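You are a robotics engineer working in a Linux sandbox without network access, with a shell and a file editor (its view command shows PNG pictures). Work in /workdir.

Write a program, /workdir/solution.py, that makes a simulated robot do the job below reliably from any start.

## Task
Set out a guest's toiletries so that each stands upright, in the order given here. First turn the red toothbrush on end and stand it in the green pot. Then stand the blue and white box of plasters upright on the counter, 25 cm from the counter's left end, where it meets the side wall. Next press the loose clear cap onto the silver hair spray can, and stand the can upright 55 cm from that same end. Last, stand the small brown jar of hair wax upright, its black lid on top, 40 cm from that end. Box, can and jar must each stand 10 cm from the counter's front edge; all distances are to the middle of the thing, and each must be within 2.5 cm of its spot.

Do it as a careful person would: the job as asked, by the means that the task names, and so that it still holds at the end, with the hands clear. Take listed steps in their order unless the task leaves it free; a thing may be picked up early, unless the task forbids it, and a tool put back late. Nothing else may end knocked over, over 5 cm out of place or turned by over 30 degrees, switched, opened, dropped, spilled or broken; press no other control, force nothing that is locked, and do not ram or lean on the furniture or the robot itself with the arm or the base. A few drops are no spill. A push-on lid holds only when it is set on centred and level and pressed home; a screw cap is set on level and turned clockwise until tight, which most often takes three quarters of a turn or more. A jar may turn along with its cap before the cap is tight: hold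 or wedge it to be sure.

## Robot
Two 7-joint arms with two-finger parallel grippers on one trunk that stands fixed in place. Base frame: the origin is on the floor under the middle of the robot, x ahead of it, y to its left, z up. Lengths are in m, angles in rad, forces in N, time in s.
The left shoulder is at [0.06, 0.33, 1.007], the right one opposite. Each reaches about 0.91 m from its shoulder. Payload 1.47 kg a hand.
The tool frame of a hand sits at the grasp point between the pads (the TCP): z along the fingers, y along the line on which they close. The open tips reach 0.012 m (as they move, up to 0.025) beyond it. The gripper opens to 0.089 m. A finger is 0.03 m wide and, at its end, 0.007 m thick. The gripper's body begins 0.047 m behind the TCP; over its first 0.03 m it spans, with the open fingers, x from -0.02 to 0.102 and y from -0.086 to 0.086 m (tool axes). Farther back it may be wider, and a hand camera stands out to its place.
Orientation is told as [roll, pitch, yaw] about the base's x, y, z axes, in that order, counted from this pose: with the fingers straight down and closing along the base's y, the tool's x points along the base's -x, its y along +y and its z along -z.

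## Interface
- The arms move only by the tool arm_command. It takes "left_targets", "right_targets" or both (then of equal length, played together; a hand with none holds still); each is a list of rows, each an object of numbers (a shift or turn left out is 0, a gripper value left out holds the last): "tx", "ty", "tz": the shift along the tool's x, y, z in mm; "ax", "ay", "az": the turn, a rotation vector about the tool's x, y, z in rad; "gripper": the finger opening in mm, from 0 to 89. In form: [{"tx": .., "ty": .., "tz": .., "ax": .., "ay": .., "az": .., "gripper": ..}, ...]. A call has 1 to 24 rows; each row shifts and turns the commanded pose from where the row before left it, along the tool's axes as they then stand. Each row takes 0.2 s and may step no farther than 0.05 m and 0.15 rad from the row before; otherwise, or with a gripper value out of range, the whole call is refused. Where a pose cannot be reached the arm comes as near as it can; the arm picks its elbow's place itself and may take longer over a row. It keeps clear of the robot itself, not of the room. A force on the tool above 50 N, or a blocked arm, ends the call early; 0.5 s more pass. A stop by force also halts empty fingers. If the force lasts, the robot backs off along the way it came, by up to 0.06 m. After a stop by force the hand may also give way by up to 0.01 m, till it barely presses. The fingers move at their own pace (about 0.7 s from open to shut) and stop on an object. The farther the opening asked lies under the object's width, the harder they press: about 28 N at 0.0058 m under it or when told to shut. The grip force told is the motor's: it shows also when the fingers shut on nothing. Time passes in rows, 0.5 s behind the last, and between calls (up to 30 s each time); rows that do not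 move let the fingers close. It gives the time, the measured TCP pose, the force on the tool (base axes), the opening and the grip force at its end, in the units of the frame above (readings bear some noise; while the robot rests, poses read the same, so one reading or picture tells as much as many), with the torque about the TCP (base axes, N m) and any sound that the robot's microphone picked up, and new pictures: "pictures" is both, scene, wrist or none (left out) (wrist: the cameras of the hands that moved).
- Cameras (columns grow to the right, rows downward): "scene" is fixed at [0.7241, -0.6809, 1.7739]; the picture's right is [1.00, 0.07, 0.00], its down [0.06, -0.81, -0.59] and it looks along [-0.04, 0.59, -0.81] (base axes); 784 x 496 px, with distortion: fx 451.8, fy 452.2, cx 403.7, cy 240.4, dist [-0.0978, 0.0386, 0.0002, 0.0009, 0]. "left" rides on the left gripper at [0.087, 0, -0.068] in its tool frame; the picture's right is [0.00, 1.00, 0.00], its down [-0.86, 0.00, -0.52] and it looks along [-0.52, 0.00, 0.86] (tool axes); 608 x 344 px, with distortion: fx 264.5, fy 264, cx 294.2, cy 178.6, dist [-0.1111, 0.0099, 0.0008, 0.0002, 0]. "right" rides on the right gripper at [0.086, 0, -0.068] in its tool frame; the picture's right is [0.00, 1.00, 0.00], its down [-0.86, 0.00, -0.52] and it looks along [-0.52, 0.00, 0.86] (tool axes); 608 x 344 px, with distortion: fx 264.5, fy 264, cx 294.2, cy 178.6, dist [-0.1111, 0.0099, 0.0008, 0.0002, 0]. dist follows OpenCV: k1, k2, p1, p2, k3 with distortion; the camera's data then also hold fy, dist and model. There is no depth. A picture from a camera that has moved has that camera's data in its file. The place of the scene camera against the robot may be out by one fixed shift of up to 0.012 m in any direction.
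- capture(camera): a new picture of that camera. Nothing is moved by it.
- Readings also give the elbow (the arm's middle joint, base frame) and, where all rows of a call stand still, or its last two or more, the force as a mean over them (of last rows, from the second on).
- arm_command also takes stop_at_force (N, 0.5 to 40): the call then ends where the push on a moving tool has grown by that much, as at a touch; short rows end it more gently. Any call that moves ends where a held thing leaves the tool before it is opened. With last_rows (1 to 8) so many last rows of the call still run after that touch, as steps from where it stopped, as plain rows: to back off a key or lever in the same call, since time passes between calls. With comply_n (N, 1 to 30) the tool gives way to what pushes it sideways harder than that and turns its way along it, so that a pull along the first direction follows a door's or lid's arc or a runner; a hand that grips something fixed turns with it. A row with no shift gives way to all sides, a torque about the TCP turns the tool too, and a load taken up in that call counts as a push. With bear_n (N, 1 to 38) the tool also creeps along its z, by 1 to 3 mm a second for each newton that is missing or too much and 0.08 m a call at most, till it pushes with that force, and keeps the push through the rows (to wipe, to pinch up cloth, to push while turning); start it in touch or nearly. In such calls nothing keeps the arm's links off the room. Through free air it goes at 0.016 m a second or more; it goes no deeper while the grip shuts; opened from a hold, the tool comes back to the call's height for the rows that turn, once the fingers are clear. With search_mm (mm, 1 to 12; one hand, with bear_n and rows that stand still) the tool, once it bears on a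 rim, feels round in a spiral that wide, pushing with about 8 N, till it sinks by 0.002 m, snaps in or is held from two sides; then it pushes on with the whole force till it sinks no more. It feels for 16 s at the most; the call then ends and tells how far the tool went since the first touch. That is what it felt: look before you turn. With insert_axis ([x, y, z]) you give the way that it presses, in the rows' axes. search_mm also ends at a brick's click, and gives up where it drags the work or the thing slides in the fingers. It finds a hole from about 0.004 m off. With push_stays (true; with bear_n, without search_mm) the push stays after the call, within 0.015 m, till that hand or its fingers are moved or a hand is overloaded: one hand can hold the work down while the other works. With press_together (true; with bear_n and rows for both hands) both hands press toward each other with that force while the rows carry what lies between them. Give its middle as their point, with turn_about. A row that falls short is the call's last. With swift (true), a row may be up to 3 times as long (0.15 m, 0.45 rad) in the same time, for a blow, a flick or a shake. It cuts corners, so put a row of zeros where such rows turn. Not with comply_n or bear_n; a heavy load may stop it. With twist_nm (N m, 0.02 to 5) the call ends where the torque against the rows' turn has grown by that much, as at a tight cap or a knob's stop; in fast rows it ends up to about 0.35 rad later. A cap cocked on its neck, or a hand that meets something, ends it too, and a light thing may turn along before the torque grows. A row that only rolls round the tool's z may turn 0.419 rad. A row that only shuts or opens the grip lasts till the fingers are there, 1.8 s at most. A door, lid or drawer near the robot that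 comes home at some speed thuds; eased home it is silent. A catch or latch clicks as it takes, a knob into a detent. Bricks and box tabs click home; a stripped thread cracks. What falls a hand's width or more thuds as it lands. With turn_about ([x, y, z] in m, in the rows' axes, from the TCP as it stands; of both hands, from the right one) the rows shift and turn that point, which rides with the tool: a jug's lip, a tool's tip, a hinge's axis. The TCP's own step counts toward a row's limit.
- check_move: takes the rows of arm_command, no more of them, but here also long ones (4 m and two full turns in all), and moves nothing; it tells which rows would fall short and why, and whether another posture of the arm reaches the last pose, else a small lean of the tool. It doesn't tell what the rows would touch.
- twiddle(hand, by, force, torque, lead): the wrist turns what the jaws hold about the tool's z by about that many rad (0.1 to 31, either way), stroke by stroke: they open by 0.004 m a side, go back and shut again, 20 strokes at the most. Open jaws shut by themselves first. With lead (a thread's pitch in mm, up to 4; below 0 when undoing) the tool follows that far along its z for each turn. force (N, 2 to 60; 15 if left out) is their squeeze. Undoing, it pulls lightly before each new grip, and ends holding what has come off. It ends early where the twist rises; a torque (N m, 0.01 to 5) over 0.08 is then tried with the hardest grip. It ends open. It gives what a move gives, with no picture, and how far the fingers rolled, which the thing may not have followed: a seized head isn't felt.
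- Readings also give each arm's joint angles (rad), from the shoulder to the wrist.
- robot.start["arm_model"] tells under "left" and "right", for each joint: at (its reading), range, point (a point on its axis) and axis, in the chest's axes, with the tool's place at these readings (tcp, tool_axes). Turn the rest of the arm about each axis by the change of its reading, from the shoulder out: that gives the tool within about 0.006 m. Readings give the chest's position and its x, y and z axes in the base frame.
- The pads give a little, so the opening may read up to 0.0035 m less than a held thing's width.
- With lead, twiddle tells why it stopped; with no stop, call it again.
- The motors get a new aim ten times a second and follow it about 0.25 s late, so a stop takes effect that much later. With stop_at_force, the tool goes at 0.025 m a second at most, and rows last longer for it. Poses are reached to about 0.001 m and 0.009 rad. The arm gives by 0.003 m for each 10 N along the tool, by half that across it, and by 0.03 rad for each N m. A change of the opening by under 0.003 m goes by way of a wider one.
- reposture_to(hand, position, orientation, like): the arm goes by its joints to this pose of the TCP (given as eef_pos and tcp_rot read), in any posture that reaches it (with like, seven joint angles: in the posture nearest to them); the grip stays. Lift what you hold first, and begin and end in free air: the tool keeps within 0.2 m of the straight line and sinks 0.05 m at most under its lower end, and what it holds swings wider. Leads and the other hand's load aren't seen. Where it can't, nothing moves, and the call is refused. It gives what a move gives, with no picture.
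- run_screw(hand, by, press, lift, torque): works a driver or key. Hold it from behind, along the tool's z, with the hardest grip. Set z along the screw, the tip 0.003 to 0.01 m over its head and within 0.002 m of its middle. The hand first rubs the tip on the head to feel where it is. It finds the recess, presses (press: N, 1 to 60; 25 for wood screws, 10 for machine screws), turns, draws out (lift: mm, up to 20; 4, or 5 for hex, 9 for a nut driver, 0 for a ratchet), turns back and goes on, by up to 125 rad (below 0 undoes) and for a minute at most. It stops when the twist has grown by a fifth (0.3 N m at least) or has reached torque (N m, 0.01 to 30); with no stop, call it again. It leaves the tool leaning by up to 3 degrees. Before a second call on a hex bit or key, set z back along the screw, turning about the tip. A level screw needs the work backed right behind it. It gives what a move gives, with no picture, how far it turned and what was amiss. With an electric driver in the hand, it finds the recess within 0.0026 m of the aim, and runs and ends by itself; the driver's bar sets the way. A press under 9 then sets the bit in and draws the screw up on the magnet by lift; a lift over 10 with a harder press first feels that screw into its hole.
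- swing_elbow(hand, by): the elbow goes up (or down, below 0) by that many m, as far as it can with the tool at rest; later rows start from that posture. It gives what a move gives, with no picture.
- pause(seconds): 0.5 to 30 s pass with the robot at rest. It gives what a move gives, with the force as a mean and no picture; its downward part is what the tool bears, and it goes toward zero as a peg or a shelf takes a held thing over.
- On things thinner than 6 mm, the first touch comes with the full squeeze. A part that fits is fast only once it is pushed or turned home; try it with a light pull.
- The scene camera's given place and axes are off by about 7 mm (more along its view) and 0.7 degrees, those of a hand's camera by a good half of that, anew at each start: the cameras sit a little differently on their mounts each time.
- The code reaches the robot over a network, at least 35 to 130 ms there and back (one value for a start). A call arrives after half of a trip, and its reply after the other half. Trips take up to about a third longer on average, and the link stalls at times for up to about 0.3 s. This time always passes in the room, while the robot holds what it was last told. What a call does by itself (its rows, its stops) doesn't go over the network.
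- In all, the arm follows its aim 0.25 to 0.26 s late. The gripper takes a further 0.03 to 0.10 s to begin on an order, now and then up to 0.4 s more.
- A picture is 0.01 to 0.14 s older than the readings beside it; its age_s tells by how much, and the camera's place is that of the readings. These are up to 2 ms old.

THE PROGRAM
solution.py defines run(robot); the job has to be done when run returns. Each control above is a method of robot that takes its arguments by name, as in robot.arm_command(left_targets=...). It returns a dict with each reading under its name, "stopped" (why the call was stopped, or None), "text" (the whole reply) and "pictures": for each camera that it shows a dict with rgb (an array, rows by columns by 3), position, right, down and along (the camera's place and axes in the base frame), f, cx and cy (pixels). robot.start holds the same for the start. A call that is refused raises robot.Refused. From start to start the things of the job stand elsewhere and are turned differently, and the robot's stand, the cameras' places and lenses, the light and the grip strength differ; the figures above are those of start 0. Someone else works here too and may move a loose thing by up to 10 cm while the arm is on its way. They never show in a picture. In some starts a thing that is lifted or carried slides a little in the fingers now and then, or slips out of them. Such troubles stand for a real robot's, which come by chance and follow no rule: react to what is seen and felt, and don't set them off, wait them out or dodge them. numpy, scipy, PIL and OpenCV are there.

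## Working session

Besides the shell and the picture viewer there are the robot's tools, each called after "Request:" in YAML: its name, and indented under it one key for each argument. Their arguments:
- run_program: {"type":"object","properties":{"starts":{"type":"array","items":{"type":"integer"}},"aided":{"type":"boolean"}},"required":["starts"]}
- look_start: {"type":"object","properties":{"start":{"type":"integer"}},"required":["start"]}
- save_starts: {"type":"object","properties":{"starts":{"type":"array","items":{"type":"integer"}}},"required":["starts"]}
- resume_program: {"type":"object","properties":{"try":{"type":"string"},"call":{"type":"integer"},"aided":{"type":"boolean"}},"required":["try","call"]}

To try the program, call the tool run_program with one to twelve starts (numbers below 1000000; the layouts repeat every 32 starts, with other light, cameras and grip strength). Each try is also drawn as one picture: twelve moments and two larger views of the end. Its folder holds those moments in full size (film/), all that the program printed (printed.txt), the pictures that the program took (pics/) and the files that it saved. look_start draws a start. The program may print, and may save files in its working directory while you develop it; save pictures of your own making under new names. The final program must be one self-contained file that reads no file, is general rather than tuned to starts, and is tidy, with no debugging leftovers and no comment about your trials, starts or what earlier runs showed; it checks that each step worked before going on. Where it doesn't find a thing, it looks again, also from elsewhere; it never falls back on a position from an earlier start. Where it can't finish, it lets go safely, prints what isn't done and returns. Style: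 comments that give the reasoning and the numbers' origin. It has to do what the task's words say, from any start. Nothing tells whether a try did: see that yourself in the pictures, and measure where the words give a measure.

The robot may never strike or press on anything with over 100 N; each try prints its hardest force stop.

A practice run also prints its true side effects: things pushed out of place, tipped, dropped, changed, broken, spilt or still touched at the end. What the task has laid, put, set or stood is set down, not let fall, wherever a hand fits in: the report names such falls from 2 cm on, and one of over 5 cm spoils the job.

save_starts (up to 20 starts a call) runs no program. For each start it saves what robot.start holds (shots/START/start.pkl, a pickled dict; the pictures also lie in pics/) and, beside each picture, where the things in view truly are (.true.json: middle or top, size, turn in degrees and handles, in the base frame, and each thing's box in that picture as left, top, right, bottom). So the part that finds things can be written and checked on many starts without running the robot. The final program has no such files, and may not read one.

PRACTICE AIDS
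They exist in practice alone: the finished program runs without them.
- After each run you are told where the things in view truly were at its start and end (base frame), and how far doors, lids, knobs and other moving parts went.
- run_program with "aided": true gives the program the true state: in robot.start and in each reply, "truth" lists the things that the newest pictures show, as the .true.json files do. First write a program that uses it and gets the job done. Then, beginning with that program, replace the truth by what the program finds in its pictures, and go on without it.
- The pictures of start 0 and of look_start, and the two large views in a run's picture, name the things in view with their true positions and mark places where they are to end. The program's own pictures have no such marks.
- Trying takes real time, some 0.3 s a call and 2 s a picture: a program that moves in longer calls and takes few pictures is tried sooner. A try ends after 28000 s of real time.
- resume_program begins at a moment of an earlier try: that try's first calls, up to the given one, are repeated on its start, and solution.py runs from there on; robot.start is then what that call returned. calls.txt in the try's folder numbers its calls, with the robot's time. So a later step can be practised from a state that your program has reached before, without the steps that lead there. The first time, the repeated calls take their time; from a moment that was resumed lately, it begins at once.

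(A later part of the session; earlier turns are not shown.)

```bash
cd /workdir/dev; cat ../runs/033_start120/log.txt | head -80; echo ------; cat ../runs/033_start123/log.txt | head -100
```

```text
[  0    0.0]     view left 2 [0.36, 0.16, 1.21, 3.14, -0.0, 0.0]
[  0    0.0]    calib [85.0, 3.3, -75.8, 8.5] 0.48
[  0    0.0]     view right 2 [0.37, -0.13, 1.22, 3.14, -0.0, 0.0]
[  0    0.0]    calib [82.7, -0.4, -63.9, -1.0] 0.47
[  0    0.0]    counter [378.6, 532.0] -0.002 0.3 true [380.0, 530.0]
[  2    7.8]     view right 2 [0.48, -0.34, 1.16, 0.0, 0.5, 0.0]
[  6   16.0]   straightened left [0.62, -0.19, 0.11, 1.84, -0.34, 1.12, 0.82] -> [0.21, -0.21, 0.46, 1.85, -0.24, 1.1, 0.75] [-0.4, -0.3, -0.4, -4.5, -1.0, -1.8]
[  6   16.0]     view left 3 [0.48, 0.04, 1.16, 6.28, 0.5, -0.0]
[  8   18.6]     view left 4 [0.48, 0.26, 1.16, 6.28, 0.5, 0.0]
[  9   18.6]    counter [383.1, 531.0] -0.004 0.33 true [380.0, 530.0]
[  9   18.6]       fit n=5810 v=5 d=0.80 s=0.35 pot [585.1, -428.5, 866.0] up [0.0, 0.0, 1.0] x [1.0, 0.0, 0.0] err [0.1, -4.5, 0.0] tilt 0 yaw 99.0
[  9   18.6]       fit n=5741 v=5 d=0.44 s=0.41 jar [581.7, 129.1, 852.0] up [0.0, 0.0, 1.0] x [1.0, 0.0, 0.0] err [1.7, -0.9, 2.0] tilt 0 yaw -90.0
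[  9   18.6]       fit n=5705 v=5 d=0.49 s=0.32 box [694.7, 485.3, 868.5] up [0.0, 0.0, 1.0] x [0.76, -0.65, 0.0] err [2.7, -1.7, 0.5] tilt 0 yaw -40.0
[  9   18.6]       fit n=5675 v=5 d=0.45 s=0.35 can [509.0, -21.1, 918.5] up [0.0, 0.0, 1.0] x [1.0, 0.0, 0.0] err [1.0, -1.1, 8.5] tilt 0 yaw -130.0
[  9   18.6]       fit n=5648 v=5 d=0.43 s=0.25 cap [581.0, 229.1, 846.0] up [0.0, 0.0, 1.0] x [1.0, 0.0, 0.0] err [1.0, -0.9, 0.0] tilt 0 yaw -90.0
[  9   18.6]       fit n=5615 v=5 d=0.74 s=0.35 brush [421.1, -330.3, 823.0] up [0.06, -1.0, 0.0] x [0.0, -0.0, -1.0] err [-0.9, -1.3, -1.0] tilt 0 yaw -86.0
[ 10   32.0] plan_pick right brush [0.42, -0.36, 0.84, -1.51, 0.0, 0.0] 1.0s
[ 12   37.9]     view right 5 [0.42, -0.36, 1.08, -1.51, 0.0, 0.0]
[ 13   37.9]     view left 6 [0.35, 0.28, 1.21, 8.14, -0.48, 0.0]
[ 14   37.9]       fit n=1 v=1 d=0.53 s=0.47 jar [580.7, 130.9, 852.0] up [0.0, 0.0, 1.0] x [1.0, 0.0, 0.0] err [0.7, 0.9, 2.0] tilt 0 yaw -90.0
[ 14   37.9]       fit n=1 v=1 d=0.55 s=0.40 can [508.6, -19.9, 918.5] up [0.0, 0.0, 1.0] x [1.0, 0.0, 0.0] err [0.6, 0.1, 8.5] tilt 0 yaw -130.0
[ 14   37.9]       fit n=1 v=1 d=0.49 s=0.41 cap [581.0, 231.2, 846.0] up [0.0, 0.0, 1.0] x [1.0, 0.0, 0.0] err [1.0, 1.2, 0.0] tilt 0 yaw -90.0
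[ 14   37.9]       fit n=1 v=1 d=0.32 s=0.41 pot [586.5, -426.7, 866.0] up [0.0, 0.0, 1.0] x [1.0, 0.0, 0.0] err [1.5, -2.7, 0.0] tilt 0 yaw 99.0
[ 14   37.9]       fit n=1 v=1 d=0.34 s=0.59 brush [422.5, -328.7, 823.0] up [0.06, -1.0, 0.0] x [0.0, -0.0, -1.0] err [0.5, 0.3, -1.0] tilt 0 yaw -86.0
[ 15   40.7]     view right 7 [0.42, -0.36, 0.89, -1.51, 0.0, 0.0]
[ 16   40.7]     view left 8 [0.35, 0.28, 1.21, 8.14, -0.48, 0.0]
[ 17   40.7]       fit n=1 v=1 d=0.53 s=0.47 jar [580.6, 131.1, 852.0] up [0.0, 0.0, 1.0] x [1.0, 0.0, 0.0] err [0.6, 1.1, 2.0] tilt 0 yaw -90.0
[ 17   40.7]       fit n=1 v=1 d=0.55 s=0.39 can [508.8, -20.3, 918.5] up [0.0, 0.0, 1.0] x [1.0, 0.0, 0.0] err [0.8, -0.3, 8.5] tilt 0 yaw -130.0
[ 17   40.7]       fit n=1 v=1 d=0.49 s=0.40 cap [581.0, 231.2, 846.0] up [0.0, 0.0, 1.0] x [1.0, 0.0, 0.0] err [1.0, 1.2, 0.0] tilt 0 yaw -90.0
[ 17   40.7]       fit n=1 v=1 d=0.18 s=0.58 brush [421.9, -330.4, 823.0] up [0.06, -1.0, 0.0] x [0.0, -0.0, -1.0] err [-0.1, -1.4, -1.0] tilt 0 yaw -86.0
[ 17   40.7]       fit n=49 v=1 d=0.18 s=0.58 brush [421.9, -330.4, 823.0] up [0.06, -1.0, 0.0] x [0.0, -0.0, -1.0] err [-0.1, -1.4, -1.0] tilt 0 yaw -86.0
[ 19   45.0]    feel 4 False short of aim [1.0, -0.0, 0.6] F [0.2, 0.5, -0.3] gap 0.0245
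[ 19   45.0]     view right 9 [0.42, -0.36, 0.85, -1.51, 0.0, 0.0]
[ 20   45.0]       fit n=1 v=1 d=0.14 s=0.46 brush [422.2, -332.1, 823.0] up [0.06, -1.0, 0.0] x [0.0, -0.0, -1.0] err [0.2, -3.1, -1.0] tilt 0 yaw -86.0
[ 20   45.0]       fit n=49 v=1 d=0.14 s=0.46 brush [422.2, -332.1, 823.0] up [0.06, -1.0, 0.0] x [0.0, -0.0, -1.0] err [0.2, -3.1, -1.0] tilt 0 yaw -86.0
[ 22   47.7]    feel 2 True short of aim [1.2, -1.0, 6.9] F [0.1, -0.4, -0.1] gap 0.0154
[ 24   49.5]   holding brush 0.0098 err [0.0, -1.4, -1.0] tilt 2 yaw -86.0
[ 27   57.9]    feel 6 False short of aim [1.1, -0.0, -0.7] F [-0.3, 0.0, 0.2] gap 0.0098
[ 27   57.9]     view right 10 [0.59, -0.44, 1.07, -1.31, 1.4, 0.0]
[ 28   57.9]     view left 11 [0.35, 0.28, 1.21, 8.14, -0.48, 0.0]
[ 29   57.9]       fit n=1 v=1 d=0.53 s=0.47 jar [580.7, 130.9, 852.0] up [0.0, 0.0, 1.0] x [1.0, 0.0, 0.0] err [0.7, 0.9, 2.0] tilt 0 yaw -90.0
[ 29   57.9]       fit n=1 v=1 d=0.55 s=0.39 can [508.8, -20.3, 918.5] up [0.0, 0.0, 1.0] x [1.0, 0.0, 0.0] err [0.8, -0.3, 8.5] tilt 0 yaw -130.0
[ 29   57.9]       fit n=1 v=1 d=0.49 s=0.42 cap [581.1, 231.1, 846.0] up [0.0, 0.0, 1.0] x [1.0, 0.0, 0.0] err [1.1, 1.1, 0.0] tilt 0 yaw -90.0
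[ 30   62.2]     view left 12 [0.59, -0.05, 1.12, 7.85, -0.53, 0.0]
[ 31   62.2]       fit n=1 v=1 d=0.55 s=0.46 pot [584.6, -425.2, 866.0] up [0.0, 0.0, 1.0] x [1.0, 0.0, 0.0] err [-0.4, -1.2, 0.0] tilt 0 yaw 99.0
[ 31   62.2]       fit n=49 v=1 d=0.55 s=0.46 pot [584.6, -425.1, 866.0] up [0.0, 0.0, 1.0] x [1.0, 0.0, 0.0] err [-0.4, -1.1, 0.0] tilt 0 yaw 99.0
[ 31   62.2]     inhand brush shift [-4.0, -0.0, 0.0] turn -0.000 | old err [0.5, -2.1, 1.3] tilt 81 yaw -76.0 | new err [0.4, -1.5, -2.7] tilt 81 yaw -76.0
[ 32   63.4]   carried to [0.59, -0.44, 0.96, -1.31, 1.4, 0.0] 0.0098 1.8s brush err [0.2, -1.5, -2.9] tilt 81 yaw -76.0
[ 34   70.8]    feel 2.5 True short of aim [0.5, -0.9, 26.8] F [0.6, -0.3, 0.1] gap 0.0098
[ 34   70.8]     view left 13 [0.59, -0.05, 1.12, 7.85, -0.53, 0.0]
[ 35   70.8]       fit n=1 v=1 d=0.55 s=0.24 pot [583.7, -423.2, 866.0] up [0.0, 0.0, 1.0] x [1.0, 0.0, 0.0] err [-1.3, 0.8, 0.0] tilt 0 yaw 99.0
[ 35   70.8]       fit n=49 v=1 d=0.55 s=0.24 pot [583.7, -423.4, 866.0] up [0.0, 0.0, 1.0] x [1.0, 0.0, 0.0] err [-1.3, 0.6, 0.0] tilt 0 yaw 99.0
[ 36   72.1]   let go brush [593.1, -449.8, 913.6] up [0.04, -0.16, 0.99] x [0.25, -0.95, -0.17] err [1.1, -0.8, -2.4] tilt 80 yaw -76.0
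[ 40   83.9]   straightened right [0.53, -0.37, -0.63, 1.97, -0.18, 0.98, -0.05] -> [-0.03, -0.29, -0.18, 1.97, 0.06, 0.96, -0.23] [1.6, -0.1, -1.0, -2.1, 8.0, -2.6]
[ 40   83.9]     view right 14 [0.55, -0.43, 1.16, -0.0, 0.51, -0.0]
[ 41   83.9]       fit n=1 v=1 d=0.39 s=0.35 pot [586.7, -425.0, 866.0] up [0.0, 0.0, 1.0] x [1.0, 0.0, 0.0] err [1.7, -1.0, 0.0] tilt 0 yaw 99.0
[ 41   83.9]       fit n=49 v=1 d=0.39 s=0.35 pot [586.7, -425.0, 866.0] up [0.0, 0.0, 1.0] x [1.0, 0.0, 0.0] err [1.7, -1.0, 0.0] tilt 0 yaw 99.0
[ 41   83.9]       fit n=1481 v=1 d=0.44 s=0.02 brush [600.0, -466.3, 823.0] up [0.45, -0.89, 0.0] x [0.0, -0.0, -1.0] err [8.0, -17.3, -93.0] tilt 80 yaw -76.0
[ 41   83.9]       fit n=4134 v=1 d=0.48 s=0.02 brush [391.1, -470.4, 823.0] up [0.02, 1.0, 0.0] x [0.0, 0.0, -1.0] err [-200.9, -21.4, -93.0] tilt 80 yaw -76.0
[ 41   83.9]       inpot s=0.28 brush [594.8, -449.5, 915.8] up [0.03, -0.15, 0.99] x [-0.0, 0.99, 0.15] err [2.8, -0.5, -0.2] tilt 80 yaw -76.0
[ 42   90.0] plan_pick left box [0.7, 0.46, 0.91, 5.58, 0.0, 0.16] 3.7s
[ 44  100.3]     view left 15 [0.7, 0.46, 1.08, 5.58, 0.0, 0.16]
[ 45  100.3]     view right 16 [0.35, -0.42, 1.21, -1.87, -0.47, 0.0]
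[ 46  100.3]       fit n=1 v=1 d=0.46 s=0.31 pot [584.9, -427.1, 866.0] up [0.0, 0.0, 1.0] x [1.0, 0.0, 0.0] err [-0.1, -3.1, 0.0] tilt 0 yaw 99.0
[ 46  100.3]       fit n=1 v=1 d=0.61 s=0.37 can [508.0, -25.5, 918.5] up [0.0, 0.0, 1.0] x [1.0, 0.0, 0.0] err [0.0, -5.5, 8.5] tilt 0 yaw -130.0
[ 46  100.3]       fit n=1 v=1 d=0.30 s=0.38 box [692.8, 486.0, 868.5] up [0.0, 0.0, 1.0] x [0.74, -0.67, 0.0] err [0.8, -1.0, 0.5] tilt 0 yaw -40.0
[ 46  100.3]       fit n=1 v=1 d=0.39 s=0.44 cap [579.1, 227.5, 846.0] up [0.0, 0.0, 1.0] x [1.0, 0.0, 0.0] err [-0.9, -2.5, 0.0] tilt 0 yaw -90.0
[ 47  102.6]     view left 17 [0.7, 0.46, 0.97, 5.58, 0.0, 0.16]
[ 48  102.6]     view right 18 [0.35, -0.42, 1.21, -1.87, -0.47, 0.0]
[ 49  102.6]       fit n=1 v=1 d=0.46 s=0.31 pot [584.9, -427.1, 866.0] up [0.0, 0.0, 1.0] x [1.0, 0.0, 0.0] err [-0.1, -3.1, 0.0] tilt 0 yaw 99.0
[ 49  102.6]       fit n=1 v=1 d=0.61 s=0.37 can [508.2, -25.5, 918.5] up [0.0, 0.0, 1.0] x [1.0, 0.0, 0.0] err [0.2, -5.5, 8.5] tilt 0 yaw -130.0
[ 49  102.6]       fit n=1 v=1 d=0.21 s=0.39 box [694.0, 485.5, 868.5] up [0.0, 0.0, 1.0] x [0.71, -0.71, 0.0] err [2.0, -1.5, 0.5] tilt 0 yaw -40.0
[ 49  102.6]       fit n=49 v=1 d=0.21 s=0.39 box [693.9, 485.7, 868.5] up [0.0, 0.0, 1.0] x [0.71, -0.71, 0.0] err [1.9, -1.3, 0.5] tilt 0 yaw -40.0
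[ 51  106.7]    feel 4 True short of aim [-4.9, -0.2, 22.3] F [-0.3, 0.1, 1.1] gap 0.0562
[ 51  106.7] !! TROUBLE the hand met something on its way down to the box
[ 53  109.0] !! find missing {'box'}
[ 54  112.5]     view left 19 [0.48, 0.33, 1.16, 6.28, 0.5, 0.0]
[ 55  112.5]     view left 20 [0.48, 0.33, 1.16, 6.28, 0.5, 0.0]
[ 56  112.5]       fit n=770 v=2 d=0.46 s=0.38 box [693.8, 485.6, 868.5] up [0.0, 0.0, 1.0] x [0.76, -0.65, 0.0] err [1.8, -1.4, 0.5] tilt 0 yaw -40.0
[ 56  112.5]       fit n=4875 v=2 d=0.74 s=0.01 box [636.0, -286.7, 868.5] up [0.0, 0.0, 1.0] x [0.21, -0.98, 0.0] err [-56.0, -773.7, 0.5] tilt 0 yaw -40.0
------
[  0    0.0]     view left 2 [0.37, 0.12, 1.16, 3.14, -0.0, 0.0]
[  0    0.0]    calib [85.7, 1.5, -71.5, 7.5] 0.6
[  0    0.0]     view right 2 [0.37, -0.14, 1.22, 3.14, -0.0, 0.0]
[  0    0.0]    calib [84.5, -2.3, -68.1, -3.5] 0.58
[  0    0.0]    counter [380.1, 485.0] -0.012 0.19 true [380.0, 480.0]
[  3    8.9]   straightened right [0.19, -0.57, -0.16, 2.18, -0.12, 1.02, 0.06] -> [-0.07, -0.56, 0.02, 2.18, 0.04, 1.02, -0.06] [-0.1, 0.3, 0.4, 5.6, -3.0, 0.0]
[  3    8.9]     view right 2 [0.48, -0.34, 1.16, 0.01, 0.5, 0.0]
[  6   16.1]     view left 3 [0.48, 0.04, 1.16, 6.28, 0.5, 0.0]
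[  8   18.7]     view left 4 [0.48, 0.26, 1.16, 6.68, 0.5, 0.0]
[  9   18.7]    counter [387.4, 484.9] -0.021 0.25 true [380.0, 480.0]
[  9   18.7]       fit n=5808 v=5 d=0.65 s=0.34 pot [453.7, -234.3, 866.0] up [0.0, 0.0, 1.0] x [1.0, 0.0, 0.0] err [0.7, -1.3, 0.0] tilt 0 yaw -125.0
[  9   18.7]       fit n=5741 v=5 d=0.46 s=0.41 jar [581.9, 80.9, 852.0] up [0.0, 0.0, 1.0] x [1.0, 0.0, 0.0] err [1.9, 0.9, 2.0] tilt 0 yaw -90.0
[  9   18.7]       fit n=5705 v=5 d=0.41 s=0.29 box [553.0, 384.9, 868.5] up [0.0, 0.0, 1.0] x [0.76, -0.65, 0.0] err [2.0, -0.1, 0.5] tilt 0 yaw -40.0
[  9   18.7]       fit n=5674 v=5 d=0.53 s=0.26 can [402.9, -104.7, 918.5] up [0.0, 0.0, 1.0] x [1.0, 0.0, 0.0] err [-1.1, 0.3, 8.5] tilt 0 yaw -34.0
[  9   18.7]       fit n=5648 v=5 d=0.43 s=0.26 cap [582.1, 180.5, 846.0] up [0.0, 0.0, 1.0] x [1.0, 0.0, 0.0] err [2.1, 0.5, 0.0] tilt 0 yaw -90.0
[  9   18.7]       fit n=5616 v=5 d=0.83 s=0.27 brush [462.1, -429.0, 823.0] up [0.48, 0.88, 0.0] x [0.0, 0.0, -1.0] err [-2.9, -8.0, -1.0] tilt 0 yaw 63.0
[ 10   31.5] plan_pick right brush [0.48, -0.4, 0.84, -2.07, 0.0, 0.0] 1.0s
[ 12   38.2]     view right 5 [0.48, -0.4, 1.08, -2.07, 0.0, 0.0]
[ 13   38.2]     view left 6 [0.35, 0.27, 1.21, 8.11, -0.51, 0.0]
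[ 14   38.2]       fit n=1 v=1 d=0.55 s=0.43 jar [579.2, 83.9, 852.0] up [0.0, 0.0, 1.0] x [1.0, 0.0, 0.0] err [-0.8, 3.9, 2.0] tilt 0 yaw -90.0
[ 14   38.2]       fit n=1 v=1 d=0.58 s=0.38 can [404.4, -100.1, 918.5] up [0.0, 0.0, 1.0] x [1.0, 0.0, 0.0] err [0.4, 4.9, 8.5] tilt 0 yaw -34.0
[ 14   38.2]       fit n=1 v=1 d=0.51 s=0.37 cap [579.7, 183.7, 846.0] up [0.0, 0.0, 1.0] x [1.0, 0.0, 0.0] err [-0.3, 3.7, 0.0] tilt 0 yaw -90.0
[ 14   38.2]       fit n=1 v=1 d=0.37 s=0.36 pot [451.9, -235.0, 866.0] up [0.0, 0.0, 1.0] x [1.0, 0.0, 0.0] err [-1.1, -2.0, 0.0] tilt 0 yaw -125.0
[ 15   41.1]     view right 7 [0.48, -0.4, 0.89, -2.07, 0.0, 0.0]
[ 16   41.1]     view left 8 [0.35, 0.27, 1.21, 8.11, -0.51, 0.0]
[ 17   41.1]       fit n=1 v=1 d=0.55 s=0.43 jar [579.2, 83.8, 852.0] up [0.0, 0.0, 1.0] x [1.0, 0.0, 0.0] err [-0.8, 3.8, 2.0] tilt 0 yaw -90.0
[ 17   41.1]       fit n=1 v=1 d=0.58 s=0.38 can [404.5, -100.8, 918.5] up [0.0, 0.0, 1.0] x [1.0, 0.0, 0.0] err [0.5, 4.2, 8.5] tilt 0 yaw -34.0
[ 17   41.1]       fit n=1 v=1 d=0.51 s=0.38 cap [580.0, 183.4, 846.0] up [0.0, 0.0, 1.0] x [1.0, 0.0, 0.0] err [-0.0, 3.4, 0.0] tilt 0 yaw -90.0
[ 17   41.1]       fit n=1 v=1 d=0.15 s=0.64 brush [464.1, -423.7, 823.0] up [0.45, 0.89, 0.0] x [0.0, 0.0, -1.0] err [-0.9, -2.7, -1.0] tilt 0 yaw 63.0
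[ 17   41.1]       fit n=49 v=1 d=0.15 s=0.63 brush [464.9, -421.9, 823.0] up [0.45, 0.89, 0.0] x [0.0, 0.0, -1.0] err [-0.1, -0.9, -1.0] tilt 0 yaw 63.0
[ 19   46.0]    feel 4 False short of aim [0.1, -0.7, -0.1] F [0.3, 0.0, -0.2] gap 0.0243
[ 19   46.0]     view right 9 [0.48, -0.39, 0.85, -2.04, 0.0, 0.0]
[ 20   46.0]       fit n=1 v=1 d=0.10 s=0.50 brush [463.8, -424.3, 823.0] up [0.45, 0.89, 0.0] x [0.0, 0.0, -1.0] err [-1.2, -3.3, -1.0] tilt 0 yaw 63.0
[ 20   46.0]       fit n=49 v=1 d=0.10 s=0.50 brush [463.8, -424.3, 823.0] up [0.45, 0.89, 0.0] x [0.0, 0.0, -1.0] err [-1.2, -3.3, -1.0] tilt 0 yaw 63.0
[ 22   48.8]    feel 2 True short of aim [0.3, -0.5, 6.9] F [0.3, 0.5, 1.0] gap 0.0156
[ 24   50.9]   holding brush 0.0099 err [-1.6, -2.9, -1.0] tilt 0 yaw 63.0
[ 26   58.3]    feel 6 False short of aim [0.2, -0.8, -0.9] F [0.0, -0.2, -1.0] gap 0.0099
[ 26   58.3]     view right 10 [0.46, -0.22, 1.07, -1.83, -1.4, 0.0]
[ 27   58.3]     view left 11 [0.35, 0.27, 1.21, 8.11, -0.51, 0.0]
[ 28   58.3]       fit n=1 v=1 d=0.55 s=0.44 jar [579.5, 84.1, 852.0] up [0.0, 0.0, 1.0] x [1.0, 0.0, 0.0] err [-0.5, 4.1, 2.0] tilt 0 yaw -90.0
[ 28   58.3]       fit n=1 v=1 d=0.58 s=0.39 can [404.4, -100.7, 918.5] up [0.0, 0.0, 1.0] x [1.0, 0.0, 0.0] err [0.4, 4.3, 8.5] tilt 0 yaw -34.0
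[ 28   58.3]       fit n=1 v=1 d=0.51 s=0.38 cap [579.7, 183.7, 846.0] up [0.0, 0.0, 1.0] x [1.0, 0.0, 0.0] err [-0.3, 3.7, 0.0] tilt 0 yaw -90.0
[ 29   62.5]     view left 12 [0.53, 0.04, 1.07, 7.59, -0.53, 0.0]
[ 30   62.5]       fit n=1 v=1 d=0.45 s=0.43 pot [453.3, -231.9, 866.0] up [0.0, 0.0, 1.0] x [1.0, 0.0, 0.0] err [0.3, 1.1, 0.0] tilt 0 yaw -125.0
[ 30   62.5]       fit n=49 v=1 d=0.45 s=0.43 pot [453.2, -231.8, 866.0] up [0.0, 0.0, 1.0] x [1.0, 0.0, 0.0] err [0.2, 1.2, 0.0] tilt 0 yaw -125.0
[ 30   62.5]       fit n=1 v=1 d=0.33 s=0.26 can [406.4, -100.3, 918.5] up [0.0, 0.0, 1.0] x [1.0, 0.0, 0.0] err [2.4, 4.7, 8.5] tilt 0 yaw -34.0
[ 30   62.5]       fit n=49 v=1 d=0.33 s=0.26 can [406.4, -100.3, 918.5] up [0.0, 0.0, 1.0] x [1.0, 0.0, 0.0] err [2.4, 4.7, 8.5] tilt 0 yaw -34.0
[ 30   62.5]     inhand brush shift [-1.5, 0.0, -0.0] turn -0.000 | old err [0.6, 1.2, -2.9] tilt 80 yaw 76.0 | new err [0.6, 1.5, -1.4] tilt 80 yaw 76.0
[ 31   63.9]   carried to [0.46, -0.22, 0.95, -1.83, -1.4, 0.0] 0.0099 2.2s brush err [0.6, 1.5, -1.4] tilt 80 yaw 76.0
[ 33   71.6]    feel 2.5 True short of aim [0.4, 0.3, 27.9] F [0.4, 0.7, 0.3] gap 0.0099
[ 33   71.6]     view left 13 [0.53, 0.04, 1.07, 7.59, -0.53, 0.0]
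[ 34   71.6]       fit n=1 v=1 d=0.45 s=0.29 pot [454.1, -231.6, 866.0] up [0.0, 0.0, 1.0] x [1.0, 0.0, 0.0] err [1.1, 1.4, 0.0] tilt 0 yaw -125.0
[ 34   71.6]       fit n=49 v=1 d=0.45 s=0.29 pot [454.0, -231.8, 866.0] up [0.0, 0.0, 1.0] x [1.0, 0.0, 0.0] err [1.0, 1.2, 0.0] tilt 0 yaw -125.0
[ 34   71.6]       fit n=1 v=1 d=0.34 s=0.24 can [399.9, -110.3, 918.5] up [0.0, 0.0, 1.0] x [1.0, 0.0, 0.0] err [-4.1, -5.3, 8.5] tilt 0 yaw -34.0
[ 34   71.6]       fit n=49 v=1 d=0.34 s=0.24 can [400.0, -110.1, 918.5] up [0.0, 0.0, 1.0] x [1.0, 0.0, 0.0] err [-4.0, -5.1, 8.5] tilt 0 yaw -34.0
[ 35   73.1]   let go brush [459.8, -211.7, 914.7] up [0.04, 0.16, 0.99] x [0.26, 0.95, -0.17] err [-0.2, -3.7, -1.3] tilt 77 yaw 77.0
[ 39   85.0]     view right 14 [0.43, -0.23, 1.16, 0.0, 0.5, 0.0]
[ 40   85.0]       fit n=1 v=1 d=0.40 s=0.33 pot [454.6, -232.7, 866.0] up [0.0, 0.0, 1.0] x [1.0, 0.0, 0.0] err [1.6, 0.3, 0.0] tilt 0 yaw -125.0
[ 40   85.0]       fit n=49 v=1 d=0.40 s=0.33 pot [454.6, -232.7, 866.0] up [0.0, 0.0, 1.0] x [1.0, 0.0, 0.0] err [1.6, 0.3, 0.0] tilt 0 yaw -125.0
[ 40   85.0]       fit n=1 v=1 d=0.53 s=0.56 jar [582.8, 82.3, 852.0] up [0.0, 0.0, 1.0] x [1.0, 0.0, 0.0] err [2.8, 2.3, 2.0] tilt 0 yaw -90.0
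[ 40   85.0]       fit n=1 v=1 d=0.37 s=0.35 can [405.6, -104.5, 918.5] up [0.0, 0.0, 1.0] x [1.0, 0.0, 0.0] err [1.6, 0.5, 8.5] tilt 0 yaw -34.0
[ 40   85.0]       fit n=1 v=1 d=0.60 s=0.29 cap [582.8, 182.8, 846.0] up [0.0, 0.0, 1.0] x [1.0, 0.0, 0.0] err [2.8, 2.8, 0.0] tilt 0 yaw -90.0
[ 40   85.0]       fit n=1099 v=1 d=0.45 s=0.05 brush [421.2, -164.9, 823.0] up [-0.65, 0.76, 0.0] x [-0.0, 0.0, -1.0] err [-38.8, 43.1, -93.0] tilt 77 yaw 77.0
[ 40   85.0]       fit n=4513 v=1 d=0.74 s=0.02 brush [646.7, 333.3, 823.0] up [0.08, -1.0, 0.0] x [0.0, -0.0, -1.0] err [186.7, 541.3, -93.0] tilt 77 yaw 77.0
[ 40   85.0]       inpot s=0.43 brush [463.5, -204.1, 913.7] up [0.05, 0.26, 0.97] x [0.0, 0.97, -0.26] err [3.5, 3.9, -2.3] tilt 77 yaw 77.0
[ 41   90.9] plan_pick left box [0.55, 0.38, 0.91, 5.58, 0.0, 0.0] 5.9s
[ 43   99.3]   !! leant ['the left forearm leant on something, up to 56 N']
[ 43   99.3]   !! stop: stopped in row 4 (left hand): the arm was blocked; the commanded pose is now the measured one
[ 43   99.3] !! TROUBLE the left arm was stopped: stopped in row 4 (left hand): the arm was blocked
[ 43   99.3] plan_pick left box [0.55, 0.38, 0.91, 5.58, -0.35, 0.0] 5.3s
[ 45  106.5]   !! leant ['the left forearm leant on something, up to 31 N']
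[ 45  106.5]   !! stop: stopped in row 4 (left hand): the arm was blocked; the commanded pose is now the measured one
[ 45  106.5] !! TROUBLE the left arm was stopped: stopped in row 4 (left hand): the arm was blocked
[ 45  106.5] plan_pick left box [0.55, 0.38, 0.91, 5.58, -0.35, 0.0] 4.8s
[ 47  113.0]   !! leant ['the left forearm leant on something, up to 14 N']
[ 47  113.0]   !! stop: stopped in row 2 (left hand): the arm was blocked; the commanded pose is now the measured one
[ 47  113.0] !! TROUBLE the left arm was stopped: stopped in row 2 (left hand): the arm was blocked
[ 47  113.0] plan_pick left box [0.55, 0.38, 0.91, 5.58, -0.35, 0.0] 5.3s
[ 49  123.5]     view left 15 [0.55, 0.38, 1.08, 5.58, -0.35, 0.0]
[ 50  123.5]     view right 16 [0.35, -0.42, 1.21, -1.88, -0.44, 0.0]
[ 51  123.5]       fit n=1 v=1 d=0.48 s=0.39 pot [453.3, -235.4, 866.0] up [0.0, 0.0, 1.0] x [1.0, 0.0, 0.0] err [0.3, -2.4, 0.0] tilt 0 yaw -125.0
[ 51  123.5]       fit n=1 v=1 d=0.52 s=0.41 can [403.4, -111.1, 918.5] up [0.0, 0.0, 1.0] x [1.0, 0.0, 0.0] err [-0.6, -6.1, 8.5] tilt 0 yaw -34.0
[ 51  123.5]       fit n=1 v=1 d=0.27 s=0.40 box [551.1, 384.0, 868.5] up [0.0, 0.0, 1.0] x [0.77, -0.64, 0.0] err [0.1, -1.0, 0.5] tilt 0 yaw -40.0
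[ 52  125.7]     view left 17 [0.55, 0.38, 0.98, 5.58, -0.35, 0.0]
[ 53  125.7]     view right 18 [0.35, -0.42, 1.21, -1.88, -0.44, 0.0]
[ 54  125.7]       fit n=1 v=1 d=0.48 s=0.40 pot [453.5, -235.4, 866.0] up [0.0, 0.0, 1.0] x [1.0, 0.0, 0.0] err [0.5, -2.4, 0.0] tilt 0 yaw -125.0
[ 54  125.7]       fit n=1 v=1 d=0.52 s=0.41 can [403.7, -111.1, 918.5] up [0.0, 0.0, 1.0] x [1.0, 0.0, 0.0] err [-0.3, -6.1, 8.5] tilt 0 yaw -34.0
[ 54  125.7]       fit n=1 v=1 d=0.18 s=0.42 box [549.3, 386.8, 868.5] up [0.0, 0.0, 1.0] x [0.77, -0.64, 0.0] err [-1.7, 1.8, 0.5] tilt 0 yaw -40.0
[ 54  125.7]       fit n=49 v=1 d=0.18 s=0.42 box [549.3, 386.8, 868.5] up [0.0, 0.0, 1.0] x [0.77, -0.64, 0.0] err [-1.7, 1.8, 0.5] tilt 0 yaw -40.0
[ 56  131.3]    feel 4 False short of aim [-0.1, 0.5, 0.0] F [-0.6, 0.4, -0.1] gap 0.0561
[ 56  131.3]     view left 19 [0.55, 0.39, 0.91, 5.58, -0.35, 0.0]
[ 57  131.3]       fit n=1 v=1 d=0.13 s=0.35 box [549.8, 386.8, 868.5] up [0.0, 0.0, 1.0] x [0.76, -0.65, 0.0] err [-1.2, 1.8, 0.5] tilt 0 yaw -40.0
[ 57  131.3]       fit n=49 v=1 d=0.13 s=0.36 box [546.7, 380.9, 868.5] up [0.0, 0.0, 1.0] x [0.87, -0.49, 0.0] err [-4.3, -4.1, 0.5] tilt 0 yaw -40.0
[ 59  134.1]   holding box 0.0252 err [-1.6, 1.9, -0.5] tilt 0 yaw -40.0
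[ 62  140.7]    feel 6 False short of aim [0.3, 0.5, 0.4] F [0.5, 0.7, 0.3] gap 0.0252
[ 62  140.7]     view left 20 [0.48, 0.23, 0.93, 4.71, -0.35, 0.0]
[ 63  140.7]     view right 21 [0.35, -0.42, 1.21, -1.88, -0.44, 0.0]
[ 64  140.7]       fit n=1 v=1 d=0.48 s=0.41 pot [453.3, -235.4, 866.0] up [0.0, 0.0, 1.0] x [1.0, 0.0, 0.0] err [0.3, -2.4, 0.0] tilt 0 yaw -125.0
[ 64  140.7]       fit n=1 v=1 d=0.52 s=0.38 can [403.4, -111.1, 918.5] up [0.0, 0.0, 1.0] x [1.0, 0.0, 0.0] err [-0.6, -6.1, 8.5] tilt 0 yaw -34.0
[ 64  140.7]       fit n=1 v=1 d=0.16 s=0.20 cap [580.5, 179.3, 846.0] up [0.0, 0.0, 1.0] x [1.0, 0.0, 0.0] err [0.5, -0.7, 0.0] tilt 0 yaw -90.0
```

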